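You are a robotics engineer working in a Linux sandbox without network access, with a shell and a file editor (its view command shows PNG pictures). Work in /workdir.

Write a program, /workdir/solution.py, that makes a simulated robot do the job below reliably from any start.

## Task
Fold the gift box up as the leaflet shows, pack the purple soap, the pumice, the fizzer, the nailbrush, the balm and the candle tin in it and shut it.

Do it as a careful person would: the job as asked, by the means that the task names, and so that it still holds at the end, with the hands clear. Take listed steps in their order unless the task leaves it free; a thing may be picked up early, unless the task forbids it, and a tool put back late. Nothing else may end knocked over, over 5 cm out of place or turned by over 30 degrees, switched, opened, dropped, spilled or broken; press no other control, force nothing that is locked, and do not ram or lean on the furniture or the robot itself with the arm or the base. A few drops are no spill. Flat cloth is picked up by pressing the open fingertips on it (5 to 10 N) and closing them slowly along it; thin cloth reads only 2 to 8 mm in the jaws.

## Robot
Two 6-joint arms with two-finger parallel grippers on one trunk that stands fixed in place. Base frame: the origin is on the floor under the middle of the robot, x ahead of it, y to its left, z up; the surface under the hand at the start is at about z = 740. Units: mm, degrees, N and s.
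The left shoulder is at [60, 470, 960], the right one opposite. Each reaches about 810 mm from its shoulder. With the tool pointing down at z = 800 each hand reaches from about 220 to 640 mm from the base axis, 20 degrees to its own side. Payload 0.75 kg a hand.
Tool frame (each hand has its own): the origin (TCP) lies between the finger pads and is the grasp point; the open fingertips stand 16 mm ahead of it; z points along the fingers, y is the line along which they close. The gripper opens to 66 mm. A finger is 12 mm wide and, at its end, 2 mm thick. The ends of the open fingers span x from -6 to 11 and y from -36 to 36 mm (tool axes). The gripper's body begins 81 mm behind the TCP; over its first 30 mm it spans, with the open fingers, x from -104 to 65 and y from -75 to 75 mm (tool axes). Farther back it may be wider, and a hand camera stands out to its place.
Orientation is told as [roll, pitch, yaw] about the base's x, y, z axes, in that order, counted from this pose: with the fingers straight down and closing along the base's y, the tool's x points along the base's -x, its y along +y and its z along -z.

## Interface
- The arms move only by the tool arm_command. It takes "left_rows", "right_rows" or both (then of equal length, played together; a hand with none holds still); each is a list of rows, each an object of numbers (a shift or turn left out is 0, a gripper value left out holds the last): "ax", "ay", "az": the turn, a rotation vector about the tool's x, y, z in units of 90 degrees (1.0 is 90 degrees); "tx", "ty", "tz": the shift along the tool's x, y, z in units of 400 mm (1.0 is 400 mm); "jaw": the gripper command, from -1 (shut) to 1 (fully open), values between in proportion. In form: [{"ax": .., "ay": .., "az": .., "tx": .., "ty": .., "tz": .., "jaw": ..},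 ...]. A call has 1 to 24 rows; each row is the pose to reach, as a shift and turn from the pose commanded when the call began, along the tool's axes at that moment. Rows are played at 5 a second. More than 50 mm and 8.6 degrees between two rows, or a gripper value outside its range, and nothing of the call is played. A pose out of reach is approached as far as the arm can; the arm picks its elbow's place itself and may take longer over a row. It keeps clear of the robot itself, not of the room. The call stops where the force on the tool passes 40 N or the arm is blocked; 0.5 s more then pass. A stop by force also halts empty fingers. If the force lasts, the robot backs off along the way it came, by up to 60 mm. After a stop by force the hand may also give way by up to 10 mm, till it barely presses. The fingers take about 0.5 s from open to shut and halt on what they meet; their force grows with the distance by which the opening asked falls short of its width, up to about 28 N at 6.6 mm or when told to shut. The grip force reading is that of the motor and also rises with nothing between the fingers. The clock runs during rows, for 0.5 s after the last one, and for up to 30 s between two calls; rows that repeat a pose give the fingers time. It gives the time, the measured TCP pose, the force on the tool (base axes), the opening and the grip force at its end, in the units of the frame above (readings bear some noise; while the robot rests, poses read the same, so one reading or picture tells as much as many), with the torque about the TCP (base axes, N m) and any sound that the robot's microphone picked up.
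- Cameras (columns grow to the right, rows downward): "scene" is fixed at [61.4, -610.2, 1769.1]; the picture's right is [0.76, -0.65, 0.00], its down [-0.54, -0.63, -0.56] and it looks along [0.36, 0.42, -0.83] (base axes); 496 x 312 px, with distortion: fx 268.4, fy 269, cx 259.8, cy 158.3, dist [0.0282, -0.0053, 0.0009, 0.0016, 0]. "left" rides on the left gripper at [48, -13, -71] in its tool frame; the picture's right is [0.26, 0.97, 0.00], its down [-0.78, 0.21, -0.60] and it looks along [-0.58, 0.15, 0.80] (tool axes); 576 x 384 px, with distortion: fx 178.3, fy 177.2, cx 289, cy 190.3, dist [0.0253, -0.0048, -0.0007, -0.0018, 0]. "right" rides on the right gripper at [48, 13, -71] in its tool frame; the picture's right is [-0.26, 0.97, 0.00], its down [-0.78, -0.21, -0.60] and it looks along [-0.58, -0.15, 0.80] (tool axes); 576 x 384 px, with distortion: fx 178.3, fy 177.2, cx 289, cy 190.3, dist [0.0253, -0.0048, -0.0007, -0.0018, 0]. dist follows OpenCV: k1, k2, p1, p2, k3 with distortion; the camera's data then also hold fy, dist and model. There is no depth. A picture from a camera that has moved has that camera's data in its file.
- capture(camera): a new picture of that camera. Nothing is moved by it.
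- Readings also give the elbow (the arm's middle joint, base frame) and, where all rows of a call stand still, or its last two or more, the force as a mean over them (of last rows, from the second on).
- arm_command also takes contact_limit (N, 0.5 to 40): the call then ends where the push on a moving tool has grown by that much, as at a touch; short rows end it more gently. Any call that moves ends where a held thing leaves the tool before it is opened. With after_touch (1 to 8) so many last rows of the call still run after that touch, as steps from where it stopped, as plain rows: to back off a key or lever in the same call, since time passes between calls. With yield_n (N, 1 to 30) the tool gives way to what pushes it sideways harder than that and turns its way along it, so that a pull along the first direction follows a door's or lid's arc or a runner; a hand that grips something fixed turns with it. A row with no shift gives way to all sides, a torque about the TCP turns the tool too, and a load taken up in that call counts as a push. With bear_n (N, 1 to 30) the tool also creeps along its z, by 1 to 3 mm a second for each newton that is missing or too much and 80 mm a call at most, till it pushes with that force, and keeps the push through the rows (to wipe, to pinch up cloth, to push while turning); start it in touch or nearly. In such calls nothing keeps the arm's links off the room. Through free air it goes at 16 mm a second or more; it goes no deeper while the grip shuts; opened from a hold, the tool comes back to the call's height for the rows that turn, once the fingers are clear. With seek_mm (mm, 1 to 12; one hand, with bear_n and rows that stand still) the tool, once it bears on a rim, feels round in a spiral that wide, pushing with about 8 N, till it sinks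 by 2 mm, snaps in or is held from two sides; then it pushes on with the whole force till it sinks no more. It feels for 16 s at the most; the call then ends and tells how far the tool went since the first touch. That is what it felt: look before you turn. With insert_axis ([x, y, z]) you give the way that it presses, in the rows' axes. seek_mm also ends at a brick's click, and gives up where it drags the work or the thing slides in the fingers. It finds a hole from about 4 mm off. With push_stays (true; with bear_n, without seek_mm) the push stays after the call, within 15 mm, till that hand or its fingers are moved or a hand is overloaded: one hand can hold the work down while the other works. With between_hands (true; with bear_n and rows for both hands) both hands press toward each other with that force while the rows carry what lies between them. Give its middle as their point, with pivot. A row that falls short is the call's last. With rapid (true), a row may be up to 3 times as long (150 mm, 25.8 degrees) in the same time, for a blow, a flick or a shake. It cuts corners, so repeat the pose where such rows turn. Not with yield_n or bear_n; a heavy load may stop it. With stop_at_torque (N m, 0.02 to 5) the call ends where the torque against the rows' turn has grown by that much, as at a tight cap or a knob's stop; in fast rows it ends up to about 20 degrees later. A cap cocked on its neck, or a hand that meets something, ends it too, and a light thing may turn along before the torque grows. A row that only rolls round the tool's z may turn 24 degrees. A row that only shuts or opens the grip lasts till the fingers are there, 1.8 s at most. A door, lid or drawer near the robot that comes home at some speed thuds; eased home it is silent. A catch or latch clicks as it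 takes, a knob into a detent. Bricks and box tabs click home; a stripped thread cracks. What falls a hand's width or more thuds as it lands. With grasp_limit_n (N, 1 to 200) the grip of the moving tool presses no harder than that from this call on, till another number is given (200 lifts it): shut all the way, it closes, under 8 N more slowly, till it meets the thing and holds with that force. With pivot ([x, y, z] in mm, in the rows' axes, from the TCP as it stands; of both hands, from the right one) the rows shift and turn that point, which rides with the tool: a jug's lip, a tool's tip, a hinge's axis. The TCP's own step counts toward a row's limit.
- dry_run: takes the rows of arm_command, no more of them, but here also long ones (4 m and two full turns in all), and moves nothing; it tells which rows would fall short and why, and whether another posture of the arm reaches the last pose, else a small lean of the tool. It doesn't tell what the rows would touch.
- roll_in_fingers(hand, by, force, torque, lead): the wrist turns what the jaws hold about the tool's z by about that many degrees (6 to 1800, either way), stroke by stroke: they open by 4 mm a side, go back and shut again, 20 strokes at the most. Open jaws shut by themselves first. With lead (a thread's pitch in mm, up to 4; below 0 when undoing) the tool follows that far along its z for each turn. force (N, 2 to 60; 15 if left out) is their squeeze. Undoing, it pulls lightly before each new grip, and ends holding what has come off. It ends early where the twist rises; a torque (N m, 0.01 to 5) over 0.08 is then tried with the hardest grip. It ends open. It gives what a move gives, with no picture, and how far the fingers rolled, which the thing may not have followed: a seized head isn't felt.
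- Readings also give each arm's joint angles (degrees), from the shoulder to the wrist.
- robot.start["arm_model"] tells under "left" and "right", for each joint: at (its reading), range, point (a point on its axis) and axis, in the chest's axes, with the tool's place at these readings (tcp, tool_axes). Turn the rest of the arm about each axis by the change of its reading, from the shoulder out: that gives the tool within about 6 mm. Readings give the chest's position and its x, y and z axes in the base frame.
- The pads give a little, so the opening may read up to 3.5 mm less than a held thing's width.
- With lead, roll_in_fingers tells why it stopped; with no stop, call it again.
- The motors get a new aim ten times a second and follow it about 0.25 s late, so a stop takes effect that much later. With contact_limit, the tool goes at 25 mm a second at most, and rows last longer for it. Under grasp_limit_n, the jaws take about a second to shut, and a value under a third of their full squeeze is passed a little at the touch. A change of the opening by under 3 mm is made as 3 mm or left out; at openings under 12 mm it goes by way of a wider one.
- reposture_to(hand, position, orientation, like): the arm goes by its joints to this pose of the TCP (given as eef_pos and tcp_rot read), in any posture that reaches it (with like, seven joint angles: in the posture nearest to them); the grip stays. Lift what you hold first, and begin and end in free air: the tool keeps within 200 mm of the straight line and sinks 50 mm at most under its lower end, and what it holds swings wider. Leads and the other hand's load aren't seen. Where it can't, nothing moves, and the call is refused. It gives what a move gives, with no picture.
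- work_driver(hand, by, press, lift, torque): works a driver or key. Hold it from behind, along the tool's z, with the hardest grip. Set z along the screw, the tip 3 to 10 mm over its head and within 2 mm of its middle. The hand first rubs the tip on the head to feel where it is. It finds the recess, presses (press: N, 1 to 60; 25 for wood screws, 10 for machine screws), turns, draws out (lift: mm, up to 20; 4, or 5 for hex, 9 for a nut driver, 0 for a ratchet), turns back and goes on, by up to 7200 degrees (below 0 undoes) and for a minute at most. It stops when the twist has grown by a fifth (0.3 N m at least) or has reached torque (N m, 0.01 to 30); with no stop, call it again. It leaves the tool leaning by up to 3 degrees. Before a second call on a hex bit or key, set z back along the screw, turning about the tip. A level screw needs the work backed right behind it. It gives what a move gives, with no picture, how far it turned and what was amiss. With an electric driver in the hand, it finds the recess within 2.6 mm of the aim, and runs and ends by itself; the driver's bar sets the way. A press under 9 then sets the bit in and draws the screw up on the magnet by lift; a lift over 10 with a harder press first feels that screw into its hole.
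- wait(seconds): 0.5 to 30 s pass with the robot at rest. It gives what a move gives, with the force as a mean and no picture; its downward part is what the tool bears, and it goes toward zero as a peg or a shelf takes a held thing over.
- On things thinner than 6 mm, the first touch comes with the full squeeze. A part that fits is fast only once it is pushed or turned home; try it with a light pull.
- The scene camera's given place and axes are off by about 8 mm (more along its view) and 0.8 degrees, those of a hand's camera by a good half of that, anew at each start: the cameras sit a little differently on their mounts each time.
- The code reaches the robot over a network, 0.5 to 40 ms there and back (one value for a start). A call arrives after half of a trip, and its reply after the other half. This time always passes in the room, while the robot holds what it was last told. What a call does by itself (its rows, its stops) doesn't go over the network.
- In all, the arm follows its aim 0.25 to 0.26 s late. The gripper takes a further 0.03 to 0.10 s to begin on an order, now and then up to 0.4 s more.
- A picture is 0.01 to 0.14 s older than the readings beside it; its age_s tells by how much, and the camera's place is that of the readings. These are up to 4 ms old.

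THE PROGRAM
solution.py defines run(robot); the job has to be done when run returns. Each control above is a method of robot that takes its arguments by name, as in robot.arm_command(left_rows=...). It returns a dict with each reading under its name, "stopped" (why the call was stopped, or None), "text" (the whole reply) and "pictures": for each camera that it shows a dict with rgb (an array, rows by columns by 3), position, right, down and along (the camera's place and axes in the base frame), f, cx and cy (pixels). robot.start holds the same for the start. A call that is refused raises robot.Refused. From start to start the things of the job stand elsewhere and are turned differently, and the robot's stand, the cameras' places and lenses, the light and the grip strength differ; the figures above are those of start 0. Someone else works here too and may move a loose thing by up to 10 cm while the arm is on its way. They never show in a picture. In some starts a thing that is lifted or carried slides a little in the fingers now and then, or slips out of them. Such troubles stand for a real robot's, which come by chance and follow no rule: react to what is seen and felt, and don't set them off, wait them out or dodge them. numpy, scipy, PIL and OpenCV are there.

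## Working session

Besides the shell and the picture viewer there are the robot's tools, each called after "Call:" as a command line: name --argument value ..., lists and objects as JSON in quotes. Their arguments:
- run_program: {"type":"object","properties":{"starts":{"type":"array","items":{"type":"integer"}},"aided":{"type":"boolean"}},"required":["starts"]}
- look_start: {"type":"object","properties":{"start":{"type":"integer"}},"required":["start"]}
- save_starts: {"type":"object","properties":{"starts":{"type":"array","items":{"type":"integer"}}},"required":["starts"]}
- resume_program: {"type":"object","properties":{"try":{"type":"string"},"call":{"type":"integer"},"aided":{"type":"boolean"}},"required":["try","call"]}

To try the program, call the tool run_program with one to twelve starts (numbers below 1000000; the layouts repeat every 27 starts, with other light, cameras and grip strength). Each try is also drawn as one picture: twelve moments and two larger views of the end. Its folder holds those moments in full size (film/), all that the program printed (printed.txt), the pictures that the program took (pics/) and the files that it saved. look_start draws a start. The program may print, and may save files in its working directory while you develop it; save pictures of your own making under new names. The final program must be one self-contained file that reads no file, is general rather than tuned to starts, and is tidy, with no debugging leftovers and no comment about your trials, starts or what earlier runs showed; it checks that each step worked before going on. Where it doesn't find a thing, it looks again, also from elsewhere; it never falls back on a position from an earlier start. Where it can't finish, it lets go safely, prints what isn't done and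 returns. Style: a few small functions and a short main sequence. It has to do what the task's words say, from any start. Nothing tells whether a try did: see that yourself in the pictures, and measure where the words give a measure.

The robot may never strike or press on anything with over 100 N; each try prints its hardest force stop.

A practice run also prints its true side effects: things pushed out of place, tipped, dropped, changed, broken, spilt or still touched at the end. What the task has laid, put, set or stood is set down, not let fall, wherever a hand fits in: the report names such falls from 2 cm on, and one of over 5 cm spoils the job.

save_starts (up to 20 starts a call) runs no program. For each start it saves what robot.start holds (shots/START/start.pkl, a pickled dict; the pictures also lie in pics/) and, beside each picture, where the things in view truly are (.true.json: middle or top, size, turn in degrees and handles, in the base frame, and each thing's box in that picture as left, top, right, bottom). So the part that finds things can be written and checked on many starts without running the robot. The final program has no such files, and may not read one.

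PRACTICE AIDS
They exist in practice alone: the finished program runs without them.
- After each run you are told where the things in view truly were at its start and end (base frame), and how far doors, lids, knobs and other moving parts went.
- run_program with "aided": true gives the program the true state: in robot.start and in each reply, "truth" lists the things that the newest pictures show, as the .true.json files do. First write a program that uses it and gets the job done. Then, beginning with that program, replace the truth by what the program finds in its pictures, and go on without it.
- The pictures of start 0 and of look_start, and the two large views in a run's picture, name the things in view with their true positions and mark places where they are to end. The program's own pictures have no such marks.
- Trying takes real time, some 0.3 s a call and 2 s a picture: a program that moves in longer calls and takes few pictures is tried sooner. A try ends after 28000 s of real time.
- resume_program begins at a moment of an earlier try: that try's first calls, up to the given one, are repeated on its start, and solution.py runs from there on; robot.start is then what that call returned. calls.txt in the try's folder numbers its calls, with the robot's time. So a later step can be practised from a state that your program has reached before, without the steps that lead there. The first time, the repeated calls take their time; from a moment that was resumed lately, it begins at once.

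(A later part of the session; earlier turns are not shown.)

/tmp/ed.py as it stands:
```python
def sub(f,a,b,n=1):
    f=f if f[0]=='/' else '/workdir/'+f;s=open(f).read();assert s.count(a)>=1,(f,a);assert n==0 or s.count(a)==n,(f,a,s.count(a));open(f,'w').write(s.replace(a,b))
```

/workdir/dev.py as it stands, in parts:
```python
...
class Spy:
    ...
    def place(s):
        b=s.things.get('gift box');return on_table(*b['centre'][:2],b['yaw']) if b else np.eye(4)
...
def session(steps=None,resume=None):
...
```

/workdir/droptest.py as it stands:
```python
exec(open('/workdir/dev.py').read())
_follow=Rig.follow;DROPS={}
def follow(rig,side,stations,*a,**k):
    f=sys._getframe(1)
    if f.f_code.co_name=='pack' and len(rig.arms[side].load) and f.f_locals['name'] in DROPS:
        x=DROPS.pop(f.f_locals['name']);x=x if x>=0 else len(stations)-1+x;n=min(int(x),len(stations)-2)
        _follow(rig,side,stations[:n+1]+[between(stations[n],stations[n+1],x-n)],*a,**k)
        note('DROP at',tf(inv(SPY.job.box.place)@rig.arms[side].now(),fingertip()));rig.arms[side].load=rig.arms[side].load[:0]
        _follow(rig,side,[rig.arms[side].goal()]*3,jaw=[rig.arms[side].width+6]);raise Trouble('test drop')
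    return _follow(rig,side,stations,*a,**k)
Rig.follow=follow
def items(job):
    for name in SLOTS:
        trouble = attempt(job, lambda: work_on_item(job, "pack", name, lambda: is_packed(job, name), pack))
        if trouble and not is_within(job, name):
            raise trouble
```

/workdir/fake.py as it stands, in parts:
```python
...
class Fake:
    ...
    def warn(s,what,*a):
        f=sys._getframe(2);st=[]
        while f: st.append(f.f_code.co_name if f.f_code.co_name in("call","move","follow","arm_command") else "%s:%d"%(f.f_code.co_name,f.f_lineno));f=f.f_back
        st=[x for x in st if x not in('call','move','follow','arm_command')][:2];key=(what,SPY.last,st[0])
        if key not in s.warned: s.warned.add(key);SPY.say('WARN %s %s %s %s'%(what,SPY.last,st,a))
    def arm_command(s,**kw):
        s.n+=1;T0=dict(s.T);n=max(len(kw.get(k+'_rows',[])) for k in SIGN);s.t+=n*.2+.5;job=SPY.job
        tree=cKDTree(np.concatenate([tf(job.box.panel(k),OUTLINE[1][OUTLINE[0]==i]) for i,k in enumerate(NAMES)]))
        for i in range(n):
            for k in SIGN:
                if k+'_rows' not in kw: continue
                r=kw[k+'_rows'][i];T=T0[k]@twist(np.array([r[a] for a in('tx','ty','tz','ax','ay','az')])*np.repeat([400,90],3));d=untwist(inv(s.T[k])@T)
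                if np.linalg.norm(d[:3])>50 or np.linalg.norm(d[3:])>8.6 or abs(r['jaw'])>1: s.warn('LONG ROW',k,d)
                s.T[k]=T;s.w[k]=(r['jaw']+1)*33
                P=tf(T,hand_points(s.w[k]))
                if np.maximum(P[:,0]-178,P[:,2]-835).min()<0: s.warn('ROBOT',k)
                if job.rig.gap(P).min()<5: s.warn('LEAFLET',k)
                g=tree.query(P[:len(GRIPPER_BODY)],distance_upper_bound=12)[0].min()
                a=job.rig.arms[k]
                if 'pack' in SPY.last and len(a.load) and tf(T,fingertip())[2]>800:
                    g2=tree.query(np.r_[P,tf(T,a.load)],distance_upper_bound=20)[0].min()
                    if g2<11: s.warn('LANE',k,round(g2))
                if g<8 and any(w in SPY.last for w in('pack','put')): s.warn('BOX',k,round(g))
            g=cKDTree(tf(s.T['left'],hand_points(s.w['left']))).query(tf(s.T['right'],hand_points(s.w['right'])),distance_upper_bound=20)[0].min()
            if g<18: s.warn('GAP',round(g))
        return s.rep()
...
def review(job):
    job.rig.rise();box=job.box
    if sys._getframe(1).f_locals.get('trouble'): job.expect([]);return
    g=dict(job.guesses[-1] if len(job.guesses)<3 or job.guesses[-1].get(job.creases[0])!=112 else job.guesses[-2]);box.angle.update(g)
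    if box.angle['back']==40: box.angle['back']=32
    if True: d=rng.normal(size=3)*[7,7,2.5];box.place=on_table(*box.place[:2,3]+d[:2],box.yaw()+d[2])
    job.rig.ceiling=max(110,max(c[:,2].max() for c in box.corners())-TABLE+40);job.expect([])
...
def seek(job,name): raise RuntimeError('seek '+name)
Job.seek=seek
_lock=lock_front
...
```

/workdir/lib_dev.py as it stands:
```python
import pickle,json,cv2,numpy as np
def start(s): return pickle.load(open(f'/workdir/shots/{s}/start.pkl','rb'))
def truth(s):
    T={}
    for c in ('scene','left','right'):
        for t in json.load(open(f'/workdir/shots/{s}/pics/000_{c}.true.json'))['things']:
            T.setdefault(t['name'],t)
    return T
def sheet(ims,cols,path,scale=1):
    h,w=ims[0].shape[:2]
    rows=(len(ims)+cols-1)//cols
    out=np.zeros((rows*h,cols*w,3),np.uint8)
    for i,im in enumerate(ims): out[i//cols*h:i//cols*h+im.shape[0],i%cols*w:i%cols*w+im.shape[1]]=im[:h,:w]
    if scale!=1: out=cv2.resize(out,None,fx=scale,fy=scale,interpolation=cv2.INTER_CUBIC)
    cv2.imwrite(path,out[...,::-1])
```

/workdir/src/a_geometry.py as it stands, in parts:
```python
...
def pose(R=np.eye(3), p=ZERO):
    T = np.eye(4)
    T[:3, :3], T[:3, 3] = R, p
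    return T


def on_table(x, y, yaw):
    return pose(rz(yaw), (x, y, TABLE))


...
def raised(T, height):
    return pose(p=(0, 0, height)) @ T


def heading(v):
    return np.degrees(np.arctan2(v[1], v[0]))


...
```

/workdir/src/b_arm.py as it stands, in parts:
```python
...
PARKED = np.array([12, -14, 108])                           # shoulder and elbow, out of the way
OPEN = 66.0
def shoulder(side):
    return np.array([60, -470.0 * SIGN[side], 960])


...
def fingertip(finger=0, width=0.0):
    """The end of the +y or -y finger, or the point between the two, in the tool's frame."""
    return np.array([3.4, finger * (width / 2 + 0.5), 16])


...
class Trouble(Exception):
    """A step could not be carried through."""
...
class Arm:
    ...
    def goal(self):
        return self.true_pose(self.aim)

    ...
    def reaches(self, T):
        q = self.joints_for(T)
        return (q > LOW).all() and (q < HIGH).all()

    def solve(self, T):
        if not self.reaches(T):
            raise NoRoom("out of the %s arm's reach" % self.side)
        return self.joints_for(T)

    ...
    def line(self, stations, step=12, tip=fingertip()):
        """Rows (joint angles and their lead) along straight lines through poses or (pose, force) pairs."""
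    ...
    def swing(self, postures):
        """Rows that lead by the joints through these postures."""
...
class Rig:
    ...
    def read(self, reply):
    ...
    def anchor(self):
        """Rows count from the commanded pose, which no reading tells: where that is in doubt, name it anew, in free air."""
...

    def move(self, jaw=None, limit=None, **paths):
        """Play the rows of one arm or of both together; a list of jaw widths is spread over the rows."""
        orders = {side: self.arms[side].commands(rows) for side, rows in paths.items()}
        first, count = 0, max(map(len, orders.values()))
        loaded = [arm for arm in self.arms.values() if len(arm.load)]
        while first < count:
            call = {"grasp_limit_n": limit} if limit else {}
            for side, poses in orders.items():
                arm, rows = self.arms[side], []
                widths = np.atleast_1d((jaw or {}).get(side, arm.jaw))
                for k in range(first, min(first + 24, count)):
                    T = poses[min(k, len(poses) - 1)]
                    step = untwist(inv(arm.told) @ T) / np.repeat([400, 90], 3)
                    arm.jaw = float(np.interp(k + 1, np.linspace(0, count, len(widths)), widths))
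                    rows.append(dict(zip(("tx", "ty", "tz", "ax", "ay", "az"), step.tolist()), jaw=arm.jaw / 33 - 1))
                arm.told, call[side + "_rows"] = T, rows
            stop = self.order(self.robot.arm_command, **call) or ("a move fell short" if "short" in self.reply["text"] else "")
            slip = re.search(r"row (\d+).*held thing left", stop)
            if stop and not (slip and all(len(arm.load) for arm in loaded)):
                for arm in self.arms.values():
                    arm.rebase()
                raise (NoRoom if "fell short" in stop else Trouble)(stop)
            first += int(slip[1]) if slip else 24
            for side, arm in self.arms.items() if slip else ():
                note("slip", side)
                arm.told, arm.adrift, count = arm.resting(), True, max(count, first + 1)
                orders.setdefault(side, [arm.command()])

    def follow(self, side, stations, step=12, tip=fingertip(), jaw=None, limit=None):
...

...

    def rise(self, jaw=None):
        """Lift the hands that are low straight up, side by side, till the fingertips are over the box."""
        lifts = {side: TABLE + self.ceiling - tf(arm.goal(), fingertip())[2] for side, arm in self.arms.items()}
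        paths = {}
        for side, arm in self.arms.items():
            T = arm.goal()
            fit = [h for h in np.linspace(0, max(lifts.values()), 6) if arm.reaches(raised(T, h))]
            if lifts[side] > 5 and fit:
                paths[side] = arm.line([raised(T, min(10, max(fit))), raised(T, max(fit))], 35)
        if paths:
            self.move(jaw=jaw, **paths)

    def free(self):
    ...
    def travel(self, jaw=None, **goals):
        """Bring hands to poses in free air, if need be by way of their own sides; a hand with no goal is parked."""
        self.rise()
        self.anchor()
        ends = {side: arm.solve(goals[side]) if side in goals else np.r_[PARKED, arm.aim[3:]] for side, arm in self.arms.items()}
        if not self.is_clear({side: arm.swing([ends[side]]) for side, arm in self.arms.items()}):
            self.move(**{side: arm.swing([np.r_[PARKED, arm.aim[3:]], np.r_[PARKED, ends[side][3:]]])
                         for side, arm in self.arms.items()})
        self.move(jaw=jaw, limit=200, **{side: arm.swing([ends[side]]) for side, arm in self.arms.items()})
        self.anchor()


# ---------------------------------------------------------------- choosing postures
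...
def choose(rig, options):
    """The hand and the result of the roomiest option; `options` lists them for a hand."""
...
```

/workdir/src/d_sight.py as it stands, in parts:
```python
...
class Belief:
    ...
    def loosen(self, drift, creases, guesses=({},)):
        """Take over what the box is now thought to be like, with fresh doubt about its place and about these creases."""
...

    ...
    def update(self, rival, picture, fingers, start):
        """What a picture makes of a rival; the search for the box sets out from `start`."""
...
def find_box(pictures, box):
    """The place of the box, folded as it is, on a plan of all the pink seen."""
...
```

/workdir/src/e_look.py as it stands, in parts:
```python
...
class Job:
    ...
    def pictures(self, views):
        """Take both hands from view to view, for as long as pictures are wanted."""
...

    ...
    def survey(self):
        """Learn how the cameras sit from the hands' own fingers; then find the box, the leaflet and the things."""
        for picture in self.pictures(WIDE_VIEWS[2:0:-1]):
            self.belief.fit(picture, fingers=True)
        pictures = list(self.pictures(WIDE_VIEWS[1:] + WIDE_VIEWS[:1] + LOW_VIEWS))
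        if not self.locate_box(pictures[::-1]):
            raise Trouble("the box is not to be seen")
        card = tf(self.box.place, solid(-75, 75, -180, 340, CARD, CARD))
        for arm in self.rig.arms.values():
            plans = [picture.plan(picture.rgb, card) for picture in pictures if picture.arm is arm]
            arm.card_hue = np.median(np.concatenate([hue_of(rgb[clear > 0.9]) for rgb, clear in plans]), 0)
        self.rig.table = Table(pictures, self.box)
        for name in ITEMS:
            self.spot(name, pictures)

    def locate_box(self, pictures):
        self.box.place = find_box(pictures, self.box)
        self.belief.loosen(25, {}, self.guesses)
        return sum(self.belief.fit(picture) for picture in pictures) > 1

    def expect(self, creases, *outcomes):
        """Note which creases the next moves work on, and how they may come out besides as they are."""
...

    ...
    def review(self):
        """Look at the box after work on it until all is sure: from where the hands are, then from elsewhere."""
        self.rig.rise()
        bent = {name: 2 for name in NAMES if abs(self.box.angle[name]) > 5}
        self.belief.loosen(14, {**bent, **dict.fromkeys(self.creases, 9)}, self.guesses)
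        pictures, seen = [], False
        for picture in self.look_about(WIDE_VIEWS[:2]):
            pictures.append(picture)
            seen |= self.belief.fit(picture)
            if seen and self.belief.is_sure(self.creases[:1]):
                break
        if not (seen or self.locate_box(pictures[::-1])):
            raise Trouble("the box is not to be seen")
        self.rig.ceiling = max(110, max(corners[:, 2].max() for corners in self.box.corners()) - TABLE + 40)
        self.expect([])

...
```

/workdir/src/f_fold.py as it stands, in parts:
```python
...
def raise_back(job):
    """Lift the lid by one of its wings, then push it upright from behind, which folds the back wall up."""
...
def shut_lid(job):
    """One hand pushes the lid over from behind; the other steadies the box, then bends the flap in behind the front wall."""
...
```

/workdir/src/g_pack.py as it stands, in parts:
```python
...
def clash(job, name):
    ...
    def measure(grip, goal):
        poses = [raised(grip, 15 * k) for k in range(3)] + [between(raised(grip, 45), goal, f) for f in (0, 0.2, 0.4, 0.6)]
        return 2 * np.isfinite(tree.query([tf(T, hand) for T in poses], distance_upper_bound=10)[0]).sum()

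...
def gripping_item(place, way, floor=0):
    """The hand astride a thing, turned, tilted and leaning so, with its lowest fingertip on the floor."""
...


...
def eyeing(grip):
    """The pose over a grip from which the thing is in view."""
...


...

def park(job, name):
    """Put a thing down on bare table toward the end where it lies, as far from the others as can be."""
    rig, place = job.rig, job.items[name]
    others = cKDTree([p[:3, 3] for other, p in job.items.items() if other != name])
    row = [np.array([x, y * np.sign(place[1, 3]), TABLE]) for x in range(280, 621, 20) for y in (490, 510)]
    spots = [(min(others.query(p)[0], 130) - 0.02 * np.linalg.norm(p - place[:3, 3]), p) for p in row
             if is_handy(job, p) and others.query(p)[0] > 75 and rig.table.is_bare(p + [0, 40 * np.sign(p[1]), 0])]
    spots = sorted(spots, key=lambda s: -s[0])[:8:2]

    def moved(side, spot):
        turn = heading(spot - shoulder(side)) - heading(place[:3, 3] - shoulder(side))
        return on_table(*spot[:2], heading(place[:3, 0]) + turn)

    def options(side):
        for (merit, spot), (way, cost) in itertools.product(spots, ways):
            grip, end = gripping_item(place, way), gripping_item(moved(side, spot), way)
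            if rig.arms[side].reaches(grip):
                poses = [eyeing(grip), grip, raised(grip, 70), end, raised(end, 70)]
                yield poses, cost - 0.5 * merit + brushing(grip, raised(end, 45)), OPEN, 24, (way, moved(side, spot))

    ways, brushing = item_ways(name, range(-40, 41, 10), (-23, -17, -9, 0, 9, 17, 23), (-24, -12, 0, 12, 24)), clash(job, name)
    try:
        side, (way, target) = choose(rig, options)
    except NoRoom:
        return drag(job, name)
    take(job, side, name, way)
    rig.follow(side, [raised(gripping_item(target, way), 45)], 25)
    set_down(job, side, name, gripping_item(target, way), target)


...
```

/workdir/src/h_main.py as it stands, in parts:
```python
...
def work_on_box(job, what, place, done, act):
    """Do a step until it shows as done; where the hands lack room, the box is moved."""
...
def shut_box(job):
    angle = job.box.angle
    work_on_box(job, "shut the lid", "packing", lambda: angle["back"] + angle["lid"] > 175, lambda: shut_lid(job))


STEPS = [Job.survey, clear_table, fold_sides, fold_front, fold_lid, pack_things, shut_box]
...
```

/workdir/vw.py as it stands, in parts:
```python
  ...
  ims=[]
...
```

```bash
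cd /workdir; grep -v " fit \| peek " runs/086_start314/log.txt | sed 's/front=.*//' | cut -c1-120 | head -100
```

```text
 708 1252 == pack nailbrush | box (402,10,-171) 
 708 1252 score ((21,right))
 710 1257 spot nailbrush ok 0.83 (620,-491,114) #1 true (617,-493,-64) z751 tilt0
 716 1265 take nailbrush right (90,0,0) level 0.4 w 29.0
 719 1272 DROP at [148.7 260.9  74. ]
 720 1274 TROUBLE test drop
 724 1278 spot nailbrush ok 0.83 (309,-270,132) #2 true (307,-272,-46) z751 tilt0
 724 1278 == pack nailbrush | box (402,10,-171) 
 724 1278 score ((17,right))
 726 1286 spot nailbrush ok 0.81 (310,-271,138) #3 true (307,-272,-46) z751 tilt0
 732 1294 take nailbrush right (90,10,9) level -0.3 w 29.3
 739 1304 set right -4 short 5.2 w 29.3
 748 1318 == pack nailbrush | box (391,-8,-157) 
 748 1318 score ((21,right))
 751 1324 spot nailbrush ok 0.85 (619,-492,90) #6 true (618,-492,-90) z751 tilt0
 757 1332 take nailbrush right (90,0,0) level 0.5 w 29.1
 766 1347 set right -4 short 7.3 w 29.1
 770 1351 spot nailbrush ok 0.83 (403,-42,111) #8 true (401,-45,-67) z754 tilt0
 771 1356 == pack candle tin | box (390,-8,-157) 
 771 1356 score ((10,right))
 774 1363 spot candle tin ok 0.85 (477,-512,0) #9 true (475,-514,130) z749 tilt0
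 780 1370 take candle tin right (30,0,0) level 0.3 w 48.2
 782 1377 DROP at [135.4 134.6  80.1]
 783 1379 TROUBLE test drop
 787 1383 spot candle tin ok 0.86 (334,-186,0) #10 true (332,-187,143) z749 tilt0
 787 1383 == pack candle tin | box (390,-8,-157) 
 787 1383 score ((85,right))
 789 1395 spot candle tin ok 0.79 (333,-185,0) #11 true (332,-187,143) z749 tilt0
 795 1403 take candle tin right (300,10,0) level 0.2 w 48.2
 802 1412 set right -4 short 4.8 w 48.2
 810 1423 == pack candle tin | box (391,-9,-157) 
 810 1423 score ((10,right))
 812 1426 spot candle tin ok 0.84 (481,-510,0) #14 true (479,-512,92) z749 tilt0
 818 1433 take candle tin right (60,0,0) level -0.1 w 48.2
 828 1451 set right -4 short 7.8 w 48.2
 832 1455 spot candle tin ok 0.85 (448,-28,0) #16 true (448,-30,-164) z752 tilt0
 834 1464 == pack fizzer | box (392,-8,-157) 
 834 1464 score ((21,right))
 838 1472 spot fizzer ok 0.84 (333,-490,0) #17 true (333,-493,-120) z749 tilt0
 844 1480 take fizzer right (210,0,0) level 0.2 w 42.9
 847 1489 DROP at [116.9  83.9  77.4]
 848 1491 TROUBLE test drop
 852 1495 spot fizzer ok 0.86 (319,-132,0) #18 true (318,-132,-97) z749 tilt0
 852 1495 == pack fizzer | box (392,-8,-157) 
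 852 1495 score ((89,right))
 854 1509 spot fizzer ok 0.84 (321,-132,0) #19 true (318,-132,-97) z749 tilt0
 860 1516 take fizzer right (330,0,0) level 2.4 w 42.9
 867 1526 set right -4 short 3.9 w 42.9
 880 1540 TROUBLE the box is not to be seen
 882 1540 spot fizzer ok 0.87 (314,-490,0) #26 true (314,-491,-154) z749 tilt0
 882 1540 == pack fizzer | box (485,-210,28) 
 882 1540 score ((22,right))
 884 1545 spot fizzer ok 0.84 (318,-489,0) #27 true (314,-491,-154) z749 tilt0
 890 1553 take fizzer right (30,0,0) level 0.3 w 42.6
 899 1568 set right -4 short 6.4 w 42.6
 903 1572 spot fizzer ok 0.81 (505,-149,0) #29 true (503,-150,114) z753 tilt0
```

```bash
cd /workdir; sed -n '/ 852 1495 spot/,/ 882 1540 ==/p' runs/086_start314/log.txt | cut -c1-200; python3 vw.py 086.314:2,3,4,18,19,20 3 0.8
```

```text
 852 1495 spot fizzer ok 0.86 (319,-132,0) #18 true (318,-132,-97) z749 tilt0
 852 1495 == pack fizzer | box (392,-8,-157) front=86 rim=95 inner=87 back=26 flap=66 s+=91 w+=93 be+=89 fe+=89 s-=88 w-=94 be-=90 fe-=79
 852 1495 score ((89,right))
 854 1509 spot fizzer ok 0.84 (321,-132,0) #19 true (318,-132,-97) z749 tilt0
 860 1516 take fizzer right (330,0,0) level 2.4 w 42.9
 867 1526 set right -4 short 3.9 w 42.9
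 872 1532 fit review #20 r BAD (1, 4) err(3,3,-0) rim=95~9.3/85 back=26~2.4/1
 875 1536 fit review #21 l BAD BAFFLED (25, 30) err(3,3,-0) rim=95~9.3/85 back=26~2.4/1
 876 1536 fit review #22 r BAD (63, 40) err(3,3,-0) rim=95~9.3/85 back=26~2.4/1
 879 1540 fit review #23 l BAD (6, 1) err(3,3,-0) rim=95~9.3/85 inner=87~9.5/94 back=26~2.4/1
 880 1540 fit review #24 r BAD (0, 22) err(3,3,-0) rim=95~9.3/85 inner=87~9.5/94 back=26~2.4/1
 880 1540 fit <genexpr> #24 r BAD (11, 15) err(96,-199,-175) rim=95~9.3/85 inner=87~9.5/94 back=26~2.4/1
 880 1540 fit <genexpr> #23 l BAD (0, 1) err(96,-199,-175) rim=95~9.3/85 inner=87~9.5/94 back=26~2.4/1
 880 1540 fit <genexpr> #22 r BAD BAFFLED (41, 124) err(96,-199,-175) rim=95~9.3/85 back=26~2.4/1
 880 1540 fit <genexpr> #21 l BAD (16, 26) err(96,-199,-175) rim=95~9.3/85 back=26~2.4/1
 880 1540 fit <genexpr> #20 r BAD (6, 1) err(96,-199,-175) rim=95~9.3/85 back=26~2.4/1
 880 1540 TROUBLE the box is not to be seen
 882 1540 spot fizzer ok 0.87 (314,-490,0) #26 true (314,-491,-154) z749 tilt0
 882 1540 == pack fizzer | box (485,-210,28) front=86 rim=95 inner=87 back=26 flap=66 s+=91 w+=93 be+=89 fe+=89 s-=88 w-=94 be-=90 fe-=79
```

View /workdir/v/a.png

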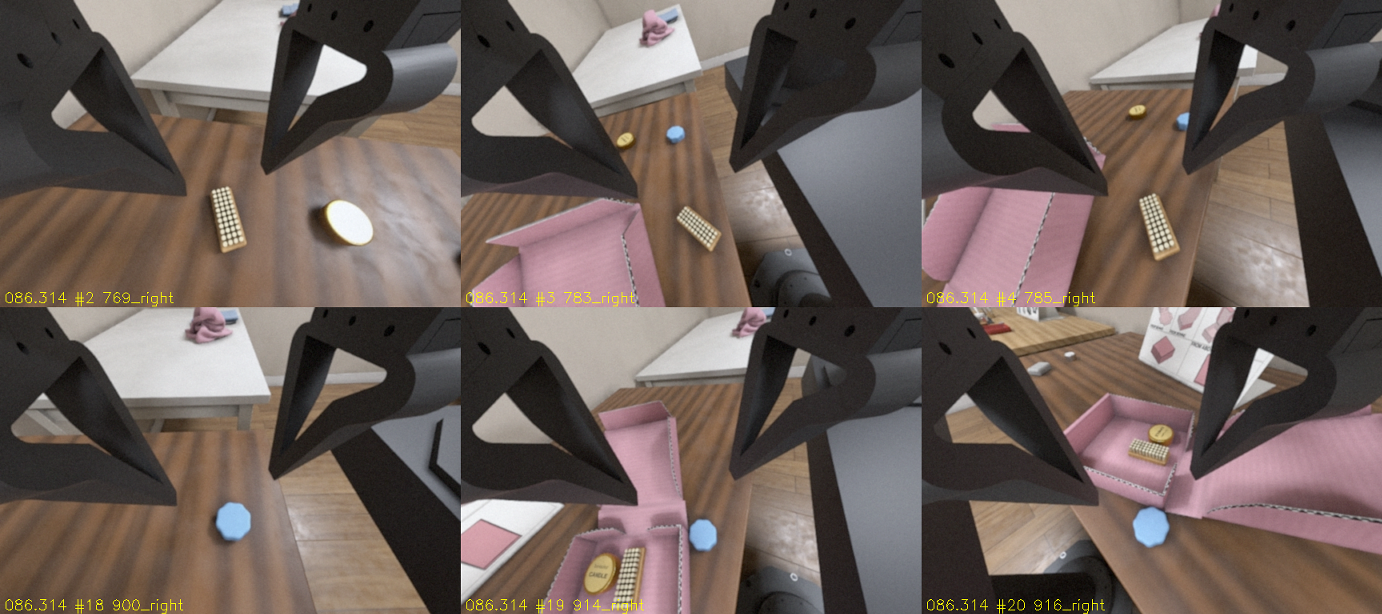

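```bash
cd /workdir; cat > /tmp/e7.py <<'E'
exec(open('/tmp/ed.py').read())
f='src/b_arm.py'
sub(f,'''        """Bring hands to poses in free air, if need be by way of their own sides; a hand with no goal is parked."""
        self.rise()
        self.anchor()
        ends = {side: arm.solve(goals[side]) if side in goals else np.r_[PARKED, arm.aim[3:]] for side, arm in self.arms.items()}
''','''        """Bring hands to poses from above, if need be by way of their own sides; a hand with no goal is parked."""
        self.rise()
        self.anchor()
        tops = {side: raised(T, self.lift(side, T)) for side, T in goals.items()}
        ends = {side: arm.solve(tops[side]) if side in goals else np.r_[PARKED, arm.aim[3:]] for side, arm in self.arms.items()}
''')
sub(f,'''        self.move(jaw=jaw, limit=200, **{side: arm.swing([ends[side]]) for side, arm in self.arms.items()})
        self.anchor()
''','''        self.move(jaw=jaw, limit=200, **{side: arm.swing([ends[side]]) for side, arm in self.arms.items()})
        self.anchor()
        self.move(**{side: self.arms[side].line([T], 30) for side, T in goals.items() if tops[side][2, 3] > T[2, 3]})
''')
sub(f,'''        first, count = 0, max(map(len, orders.values()))
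''','''        first, count = 0, max(map(len, orders.values()), default=0)
''')
sub(f,'''    def rise(self, jaw=None):
        """Lift the hands that are low straight up, side by side, till the fingertips are over the box."""
        lifts = {side: TABLE + self.ceiling - tf(arm.goal(), fingertip())[2] for side, arm in self.arms.items()}
        paths = {}
        for side, arm in self.arms.items():
            T = arm.goal()
            fit = [h for h in np.linspace(0, max(lifts.values()), 6) if arm.reaches(raised(T, h))]
            if lifts[side] > 5 and fit:
                paths[side] = arm.line([raised(T, min(10, max(fit))), raised(T, max(fit))], 35)
        if paths:
            self.move(jaw=jaw, **paths)
''','''    def lift(self, side, T, least=0):
        """How far a hand that is low must go up to have its fingertips over the box, as far as it can."""
        lack = TABLE + self.ceiling - tf(T, fingertip())[2]
        return max((h for h in np.linspace(0, max(lack, least), 6) if lack > 5 and self.arms[side].reaches(raised(T, h))), default=0)

    def rise(self):
        """Lift the hands that are low straight up, side by side."""
        most = max(self.lift(side, arm.goal()) for side, arm in self.arms.items())
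        self.move(**{side: arm.line([raised(arm.goal(), min(10, h)), raised(arm.goal(), h)], 35)
                     for side, arm in self.arms.items() for h in [self.lift(side, arm.goal(), most)] if h})
''')
f='src/e_look.py'
sub(f,'''        if not self.locate_box(pictures[::-1]):
            raise Trouble("the box is not to be seen")
        card''','''        self.locate_box(pictures[::-1], [])
        card''')
sub(f,'''    def locate_box(self, pictures):
        self.box.place = find_box(pictures, self.box)
        self.belief.loosen(25, {}, self.guesses)
        return sum(self.belief.fit(picture) for picture in pictures) > 1
''','''    def locate_box(self, pictures, places):
        """Look for the box round these places, and then wherever the pink card lies."""
        before = self.box.place
        for self.box.place in places + [find_box(pictures, self.box)]:
            self.belief.loosen(25, {}, self.guesses)
            if sum(self.belief.fit(picture) for picture in pictures) > 1:
                return
        self.box.place = before
        raise Trouble("the box is not to be seen")
''')
sub(f,'''        if not (seen or self.locate_box(pictures[::-1])):
            raise Trouble("the box is not to be seen")
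''','''        if not seen:
            self.guesses.append({"back": 0, "lid": 0})
            self.locate_box(pictures[::-1], [self.box.place])
''')
f='src/g_pack.py'
sub(f,'''    def moved(side, spot):
        turn = heading(spot - shoulder(side)) - heading(place[:3, 3] - shoulder(side))
        return on_table(*spot[:2], heading(place[:3, 0]) + turn)

    def options(side):
        for (merit, spot), (way, cost) in itertools.product(spots, ways):
            grip, end = gripping_item(place, way), gripping_item(moved(side, spot), way)
            if rig.arms[side].reaches(grip):
                poses = [eyeing(grip), grip, raised(grip, 70), end, raised(end, 70)]
                yield poses, cost - 0.5 * merit + brushing(grip, raised(end, 45)), OPEN, 24, (way, moved(side, spot))
''','''    def options(side):
        for (merit, spot), (way, cost) in itertools.product(spots, ways):
            turn = heading(spot - shoulder(side)) - heading(place[:3, 3] - shoulder(side))
            target = on_table(*spot[:2], heading(place[:3, 0]) + turn)
            grip, end = gripping_item(place, way), gripping_item(target, way)
            past_lid = [pose(p=(0, spot[1] - place[1, 3], 45)) @ grip] if job.box.angle["back"] > 10 else []
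            path = past_lid + [raised(end, 45)]
            if rig.arms[side].reaches(grip):
                poses = [eyeing(grip), grip, raised(grip, 70), *past_lid, end, raised(end, 70)]
                yield poses, cost - 0.5 * merit + brushing(grip, path[0]), OPEN, 24, (way, path, target)
''')
sub(f,'side, (way, target) = choose(rig, options)','side, (way, path, target) = choose(rig, options)')
sub(f,'''    rig.follow(side, [raised(gripping_item(target, way), 45)], 25)
''','''    rig.follow(side, path, 25)
''')
sub(f,'for f in (0, 0.2, 0.4, 0.6)]','for f in np.linspace(0, 0.75, 6)]')
sub(f,'''        park(job, name)
        return job.review()
''','''        park(job, name)
        job.expect(["back"], [0], [14])
        return job.review()
''')
f='src/h_main.py'
sub(f,'''    work_on_box(job, "shut the lid", "packing", lambda: angle["back"] + angle["lid"] > 175, lambda: shut_lid(job))
''','''    work_on_box(job, "shut the lid", "packing", lambda: angle["back"] + angle["lid"] > 175,
                lambda: shut_lid(job) if angle["back"] > 10 else raise_back(job))
''')
E
python3 /tmp/e7.py; grep -n "rise(" src/*.py; sed -i "s/^Job.seek=seek/Job.seek=seek;Rig.anchor=lambda *a:None/" fake.py; python3 - <<'E'
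exec(open('/tmp/ed.py').read())
sub('fake.py',"""                if g<8 and""","""                if job.rig.ceiling>130 and sys._getframe(3).f_code.co_name in('move','travel') and 'travel' in [f.name for f in traceback.extract_stack()] and tree.query(P,distance_upper_bound=15)[0].min()<15: s.warn('TRAVEL',k)
                if g<8 and""")
E
(python3 fake.py 0 9 > /tmp/f1.txt 2>&1 & python3 fake.py 17 24 > /tmp/f2.txt 2>&1; wait); cat /tmp/f1.txt /tmp/f2.txt | cut -c1-200
```

```text
src/b_arm.py:307:    def rise(self):
src/b_arm.py:349:        self.rise()
src/d_sight.py:195:    def linearise(self, picture, points, tangent, off, weight, panel):
src/d_sight.py:217:        pixels, normals, slope = self.linearise(picture, *edges)
src/d_sight.py:233:            pixels, normals, slope = self.linearise(picture, *edges)
src/e_look.py:83:        self.rig.rise()
src/e_look.py:113:        self.rig.rise()
src/f_fold.py:233:    job.rig.rise()
0 DONE t=1170 cpu=25
   carries: ['fold in the back ear+', 'roll the front wall', 'fold up the wing-'] parked 3
    334  694 WARN ROBOT fold up the wing- ['order:225', 'land:283'] ('left',)
    563 1155 WARN GAP shut the lid ['order:225', 'shut_lid:451'] (17,)
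9 DONE t=1134 cpu=38
   carries: ['fold in the back ear-', 'roll the front wall'] parked 4
    333  665 WARN ROBOT fold up the wing+ ['order:225', 'land:283'] ('right',)
    566 1119 WARN GAP shut the lid ['order:225', 'shut_lid:451'] (18,)
17 DONE t=1168 cpu=47
   carries: ['fold in the back ear+', 'roll the front wall'] parked 5
24 DONE t=1146 cpu=39
   carries: ['fold in the back ear-', 'roll the front wall'] parked 4
```

```bash
cd /workdir; python3 - <<'E'
exec(open('/tmp/ed.py').read())
sub('src/e_look.py','''        for self.box.place in places + [find_box(pictures, self.box)]:
''','''        for place in places + [find_box(pictures, self.box)]:
            self.box.place = place
''')
E
cat > solution.py <<'E'
exec(open('/workdir/droptest.py').read())
DROPS.update({'nailbrush':2.5,'candle tin':3.6,'fizzer':4.15,'pumice':1.2})
run=session([items,shut_box],('082_start314',708))
E
```

```text
(no output)
```

Call:
resume_program --try "082_start314" --call 708 --aided true

```text
start 314: the program ran to its end; ended at 1893 s after 398 calls; force stops 0; side effects: none; picture: runs/087_start314/film.png
truly, at the start (base frame, mm): gift box middle [491.0, 58.0, 741.0], turned 156.0 degrees; purple soap middle [338.0, 230.0, 750.0], turned -40.0 degrees; gift box inside top [490.0, 56.0, 743.0], turned 156.0 degrees; pumice middle [411.0, 473.0, 750.0], turned 34.0 degrees; fizzer middle [450.0, -383.0, 749.0], turned -104.0 degrees; nailbrush middle [687.0, -382.0, 751.0], turned -55.0 degrees; balm middle [408.0, 327.0, 749.0], turned 108.0 degrees; candle tin middle [556.0, -338.0, 749.0], turned 151.0 degrees; gift box lid middle [396.0, -151.0, 741.0], turned to 0.0 degrees (shut 90.0, open 0.0); gift box lid flap middle [352.0, -249.0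, 741.0], turned to 0.0 degrees (shut 90.0, open 0.0); gift box left lid wing middle [487.0, -196.0, 741.0], turned to 0.0 degrees (shut 90.0, open 0.0); gift box right lid wing middle [302.0, -112.0, 741.0], turned to 0.0 degrees (shut 90.0, open 0.0); gift box back wall middle [442.0, -49.0, 741.0], turned to -0.0 degrees (shut 90.0, open 0.0); gift box left back ear middle [544.0, -95.0, 741.0], turned to 0.0 degrees (shut 90.0, open 0.0); gift box right side middle [388.0, 104.0, 741.0], turned to 0.0 degrees (shut 90.0, open 0.0); gift box right back ear middle [340.0, -2.0, 741.0], turned to 0.0 degrees (shut 90.0, open 0.0)
truly, at the end (base frame, mm): gift box wall top middle [385.0, 94.0, 793.0], turned to 84.9 degrees (shut 90.0, open 0.0); gift box front wall middle [384.0, 98.0, 767.0], turned to 89.5 degrees (shut 90.0, open 0.0); gift box inner wall middle [385.0, 91.0, 768.0], turned to 94.3 degrees (shut 90.0, open 0.0); gift box lid flap middle [386.0, 86.0, 769.0], turned to 86.6 degrees (shut 90.0, open 0.0); gift box back wall middle [413.0, -85.0, 767.0], turned to 87.6 degrees (shut 90.0, open 0.0); gift box lid middle [399.0, 0.0, 791.0], turned to 93.1 degrees (shut 90.0, open 0.0); gift box left side middle [484.0, 20.0, 767.0], turned to 89.6 degrees (shut 90.0, open 0.0); gift box right side middle [313.0, -7.0, 767.0], turned to 89.6 degrees (shut 90.0, open 0.0); leaflet middle [777.0, 104.0, 873.0], turned -99.0 degrees
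truly, parts that move: gift box lid turns from 90 (shut) to 0 (open) degrees: 0 at the start, -2.3 to 94.1 on the way, 93.1 at the end; gift box lid flap turns from 90 (shut) to 0 (open) degrees: 0 at the start, 0 to 131.5 on the way, 86.6 at the end; gift box left lid wing turns from 90 (shut) to 0 (open) degrees: 0 at the start, 0 to 95.6 on the way, 95.4 at the end; gift box right lid wing turns from 90 (shut) to 0 (open) degrees: 0 at the start, 0 to 92.2 on the way, 92.2 at the end; gift box back wall turns from 90 (shut) to 0 (open) degrees: -0 at the start, -0 to 87.6 on the way, 87.6 at the end; gift box left back ear turns from 90 (shut) to 0 (open) degrees: 0 at the start, 0 to 89.4 on the way, 89.4 at the end; gift box right side turns from 90 (shut) to 0 (open) degrees: 0 at the start, 0 to 89.6 on the way, 89.6 at the end; gift box right back ear turns from 90 (shut) to 0 (open) degrees: 0 at the start, 0 to 89.4 on the way, 89.4 at the end
DONE t=1892 cpu=54
```

```bash
cd /workdir; grep -v " fit [^r]\| peek \| set " runs/087_start314/log.txt | sed 's/front=.*back=/b=/; s/ flap=.*//; s/rim=.*//' | cut -c1-110 | head -120
```

```text
 708 1252 == pack pumice | box (402,10,-171) b=26
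 708 1252 score ((19,left))
 712 1258 spot pumice ok 0.85 (415,474,33) #1 true (411,473,34) z750 tilt0
 718 1266 take pumice left (-90,0,0) level -0.6 w 41.1
 720 1271 DROP at [ -30.1 -134.2   71.6]
 721 1274 TROUBLE test drop
 725 1278 spot pumice ok 0.84 (408,148,99) #2 true (408,146,100) z750 tilt0
 725 1278 == pack pumice | box (402,10,-171) b=26
 725 1278 score ((87,left))
 729 1293 spot pumice ok 0.85 (411,147,102) #3 true (408,146,100) z750 tilt0
 735 1301 take pumice left (90,0,0) level -0.5 w 41.3
 748 1320 fit review #4 l BAD (5, 0) err(3,1,-0) 
 751 1323 fit review #5 l ok (50, 9) err(3,2,0) 
 751 1323 == pack pumice | box (402,11,-171) b=26
 751 1323 score ((20,left))
 754 1328 spot pumice ok 0.84 (419,490,147) #6 true (415,490,143) z750 tilt0
 760 1335 take pumice left (90,0,0) level -0.8 w 41.6
 772 1350 spot pumice ok 0.83 (353,40,96) #8 true (349,38,96) z753 tilt0
 773 1352 == pack purple soap | box (400,9,-171) b=26
 773 1352 score ((17,left))
 777 1358 spot purple soap ok 0.77 (276,491,6) #9 true (272,489,7) z750 tilt0
 783 1366 take purple soap left (90,0,0) level -0.5 w 43.2
 795 1382 spot purple soap ok 0.80 (402,42,99) #11 true (398,42,-80) z753 tilt0
 796 1384 == pack balm | box (398,8,-170) b=27
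 796 1384 score ((21,left))
 800 1390 spot balm ok 0.89 (540,512,0) #12 true (536,511,134) z749 tilt0
 806 1398 take balm left (150,0,0) level -1.1 w 38.2
 819 1418 spot balm ok 0.72 (443,50,0) #14 true (443,49,56) z752 tilt0
 820 1423 == pack nailbrush | box (397,10,-170) b=26
 820 1423 score ((21,right))
 825 1431 spot nailbrush ok 0.82 (620,-492,117) #15 true (617,-493,-64) z751 tilt0
 831 1440 take nailbrush right (90,0,0) level 0.4 w 29.1
 834 1447 DROP at [148.6 262.2  73.6]
 835 1449 TROUBLE test drop
 839 1453 spot nailbrush ok 0.84 (317,-265,120) #16 true (315,-266,-62) z751 tilt0
 839 1453 == pack nailbrush | box (397,10,-170) b=26
 839 1453 score ((42,right))
 842 1465 spot nailbrush ok 0.80 (318,-265,120) #17 true (315,-266,-62) z751 tilt0
 848 1473 take nailbrush right (114,30,0) level 0.9 w 29.0
 861 1491 fit review #18 r BAD (0, 1) err(3,3,-0) 
 865 1499 fit review #19 l ok (46, 6) err(4,2,-0) 
 865 1499 == pack nailbrush | box (398,9,-170) b=26
 865 1499 score ((21,right))
 868 1503 spot nailbrush ok 0.82 (626,-495,102) #20 true (621,-499,-77) z751 tilt0
 874 1512 take nailbrush right (-90,0,0) level 0.2 w 29.1
 887 1532 spot nailbrush ok 0.82 (407,-36,99) #22 true (403,-38,-80) z754 tilt0
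 888 1537 == pack candle tin | box (399,9,-170) b=26
 888 1537 score ((5,right))
 892 1542 spot candle tin ok 0.85 (477,-512,0) #23 true (475,-514,130) z749 tilt0
 898 1549 take candle tin right (30,0,0) level 0.5 w 48.2
 899 1551 TROUBLE stopped in row 3 (right hand): the held thing left the tool; the commanded pose is now the m
 903 1555 spot candle tin ok 0.89 (477,-512,0) #24 true (476,-515,129) z749 tilt0
 903 1555 == pack candle tin | box (399,9,-170) b=26
 903 1555 score ((5,right))
 908 1560 spot candle tin ok 0.84 (478,-513,0) #25 true (476,-515,129) z749 tilt0
 914 1567 take candle tin right (0,0,0) level 0.3 w 48.3
 917 1575 DROP at [138.6 134.3  78.7]
 918 1577 TROUBLE test drop
 922 1581 spot candle tin ok 0.89 (283,-148,0) #26 true (280,-149,139) z749 tilt0
 922 1581 == pack candle tin | box (399,9,-170) b=26
 922 1581 score ((91,right))
 925 1597 spot candle tin ok 0.83 (281,-148,0) #27 true (280,-149,139) z749 tilt0
 931 1604 take candle tin right (270,0,0) level 0.2 w 48.3
 944 1624 fit review #28 r BAD (0, 1) err(4,2,-0) 
 947 1629 fit review #29 l ok (50, 9) err(3,2,-0) 
 947 1629 == pack candle tin | box (398,9,-170) b=27
 947 1629 score ((6,right))
 950 1634 spot candle tin ok 0.84 (481,-492,0) #30 true (479,-494,80) z749 tilt0
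 956 1641 take candle tin right (60,0,0) level 0.6 w 48.2
 958 1646 TROUBLE stopped in row 10 (right hand): the held thing left the tool; the commanded pose is now the 
 962 1650 spot candle tin ok 0.86 (357,-424,0) #31 true (356,-425,89) z749 tilt0
 962 1650 == pack candle tin | box (398,9,-170) b=27
 962 1650 score ((6,right))
 967 1654 spot candle tin ok 0.84 (357,-424,0) #32 true (356,-425,89) z749 tilt0
 973 1662 take candle tin right (0,0,0) level 0.3 w 48.3
 987 1683 spot candle tin ok 0.84 (445,-26,0) #34 true (446,-29,-173) z752 tilt0
 989 1693 == pack fizzer | box (399,8,-171) b=26
 989 1693 score ((21,right))
 994 1702 spot fizzer ok 0.84 (334,-490,0) #35 true (333,-493,-120) z749 tilt0
1000 1710 take fizzer right (210,0,0) level -0.1 w 42.7
1001 1712 TROUBLE stopped in row 3 (right hand): the held thing left the tool; the commanded pose is now the m
1005 1716 spot fizzer ok 0.88 (331,-489,0) #36 true (332,-493,-119) z749 tilt0
1005 1716 == pack fizzer | box (399,8,-171) b=26
1005 1716 score ((21,right))
1010 1720 spot fizzer ok 0.83 (333,-490,0) #37 true (332,-493,-119) z749 tilt0
1016 1728 take fizzer right (180,0,0) level 0.2 w 42.6
1019 1736 DROP at [118.   83.7  77.3]
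1020 1738 TROUBLE test drop
1024 1742 spot fizzer ok 0.86 (296,-93,0) #38 true (295,-94,-97) z749 tilt0
1024 1742 == pack fizzer | box (399,8,-171) b=26
1024 1742 score ((85,right))
1027 1758 spot fizzer ok 0.84 (296,-94,0) #39 true (295,-94,-97) z749 tilt0
1033 1766 take fizzer right (300,0,0) level -0.6 w 42.4
1046 1785 fit review #40 r BAD (0, 1) err(3,2,-0) 
1049 1791 fit review #41 l ok (52, 9) err(2,1,0) 
1049 1791 == pack fizzer | box (398,7,-171) b=26
1049 1791 score ((21,right))
1053 1799 spot fizzer ok 0.83 (317,-489,0) #42 true (316,-492,-159) z749 tilt0
1059 1807 take fizzer right (240,0,0) level 0.1 w 42.9
1073 1829 spot fizzer ok 0.85 (363,-45,0) #44 true (362,-45,-58) z752 tilt0
1075 1838 == shut the lid | box (398,7,-171) b=26
1075 1838 right gap 16 room 30 30
1091 1868 lid short by 4.3
1096 1875 lid short by -8.2
1101 1880 fit review #51 l ok (43, 14) err(3,-2,-0) 
1101 1880 fit review #52 r ok (51, 4) err(4,0,-0) 
1105 1892 fit review #53 l ok (40, 4) err(3,0,-0) 
1106 1892 fit review #54 r ok (36, 5) err(3,0,-0) 
```

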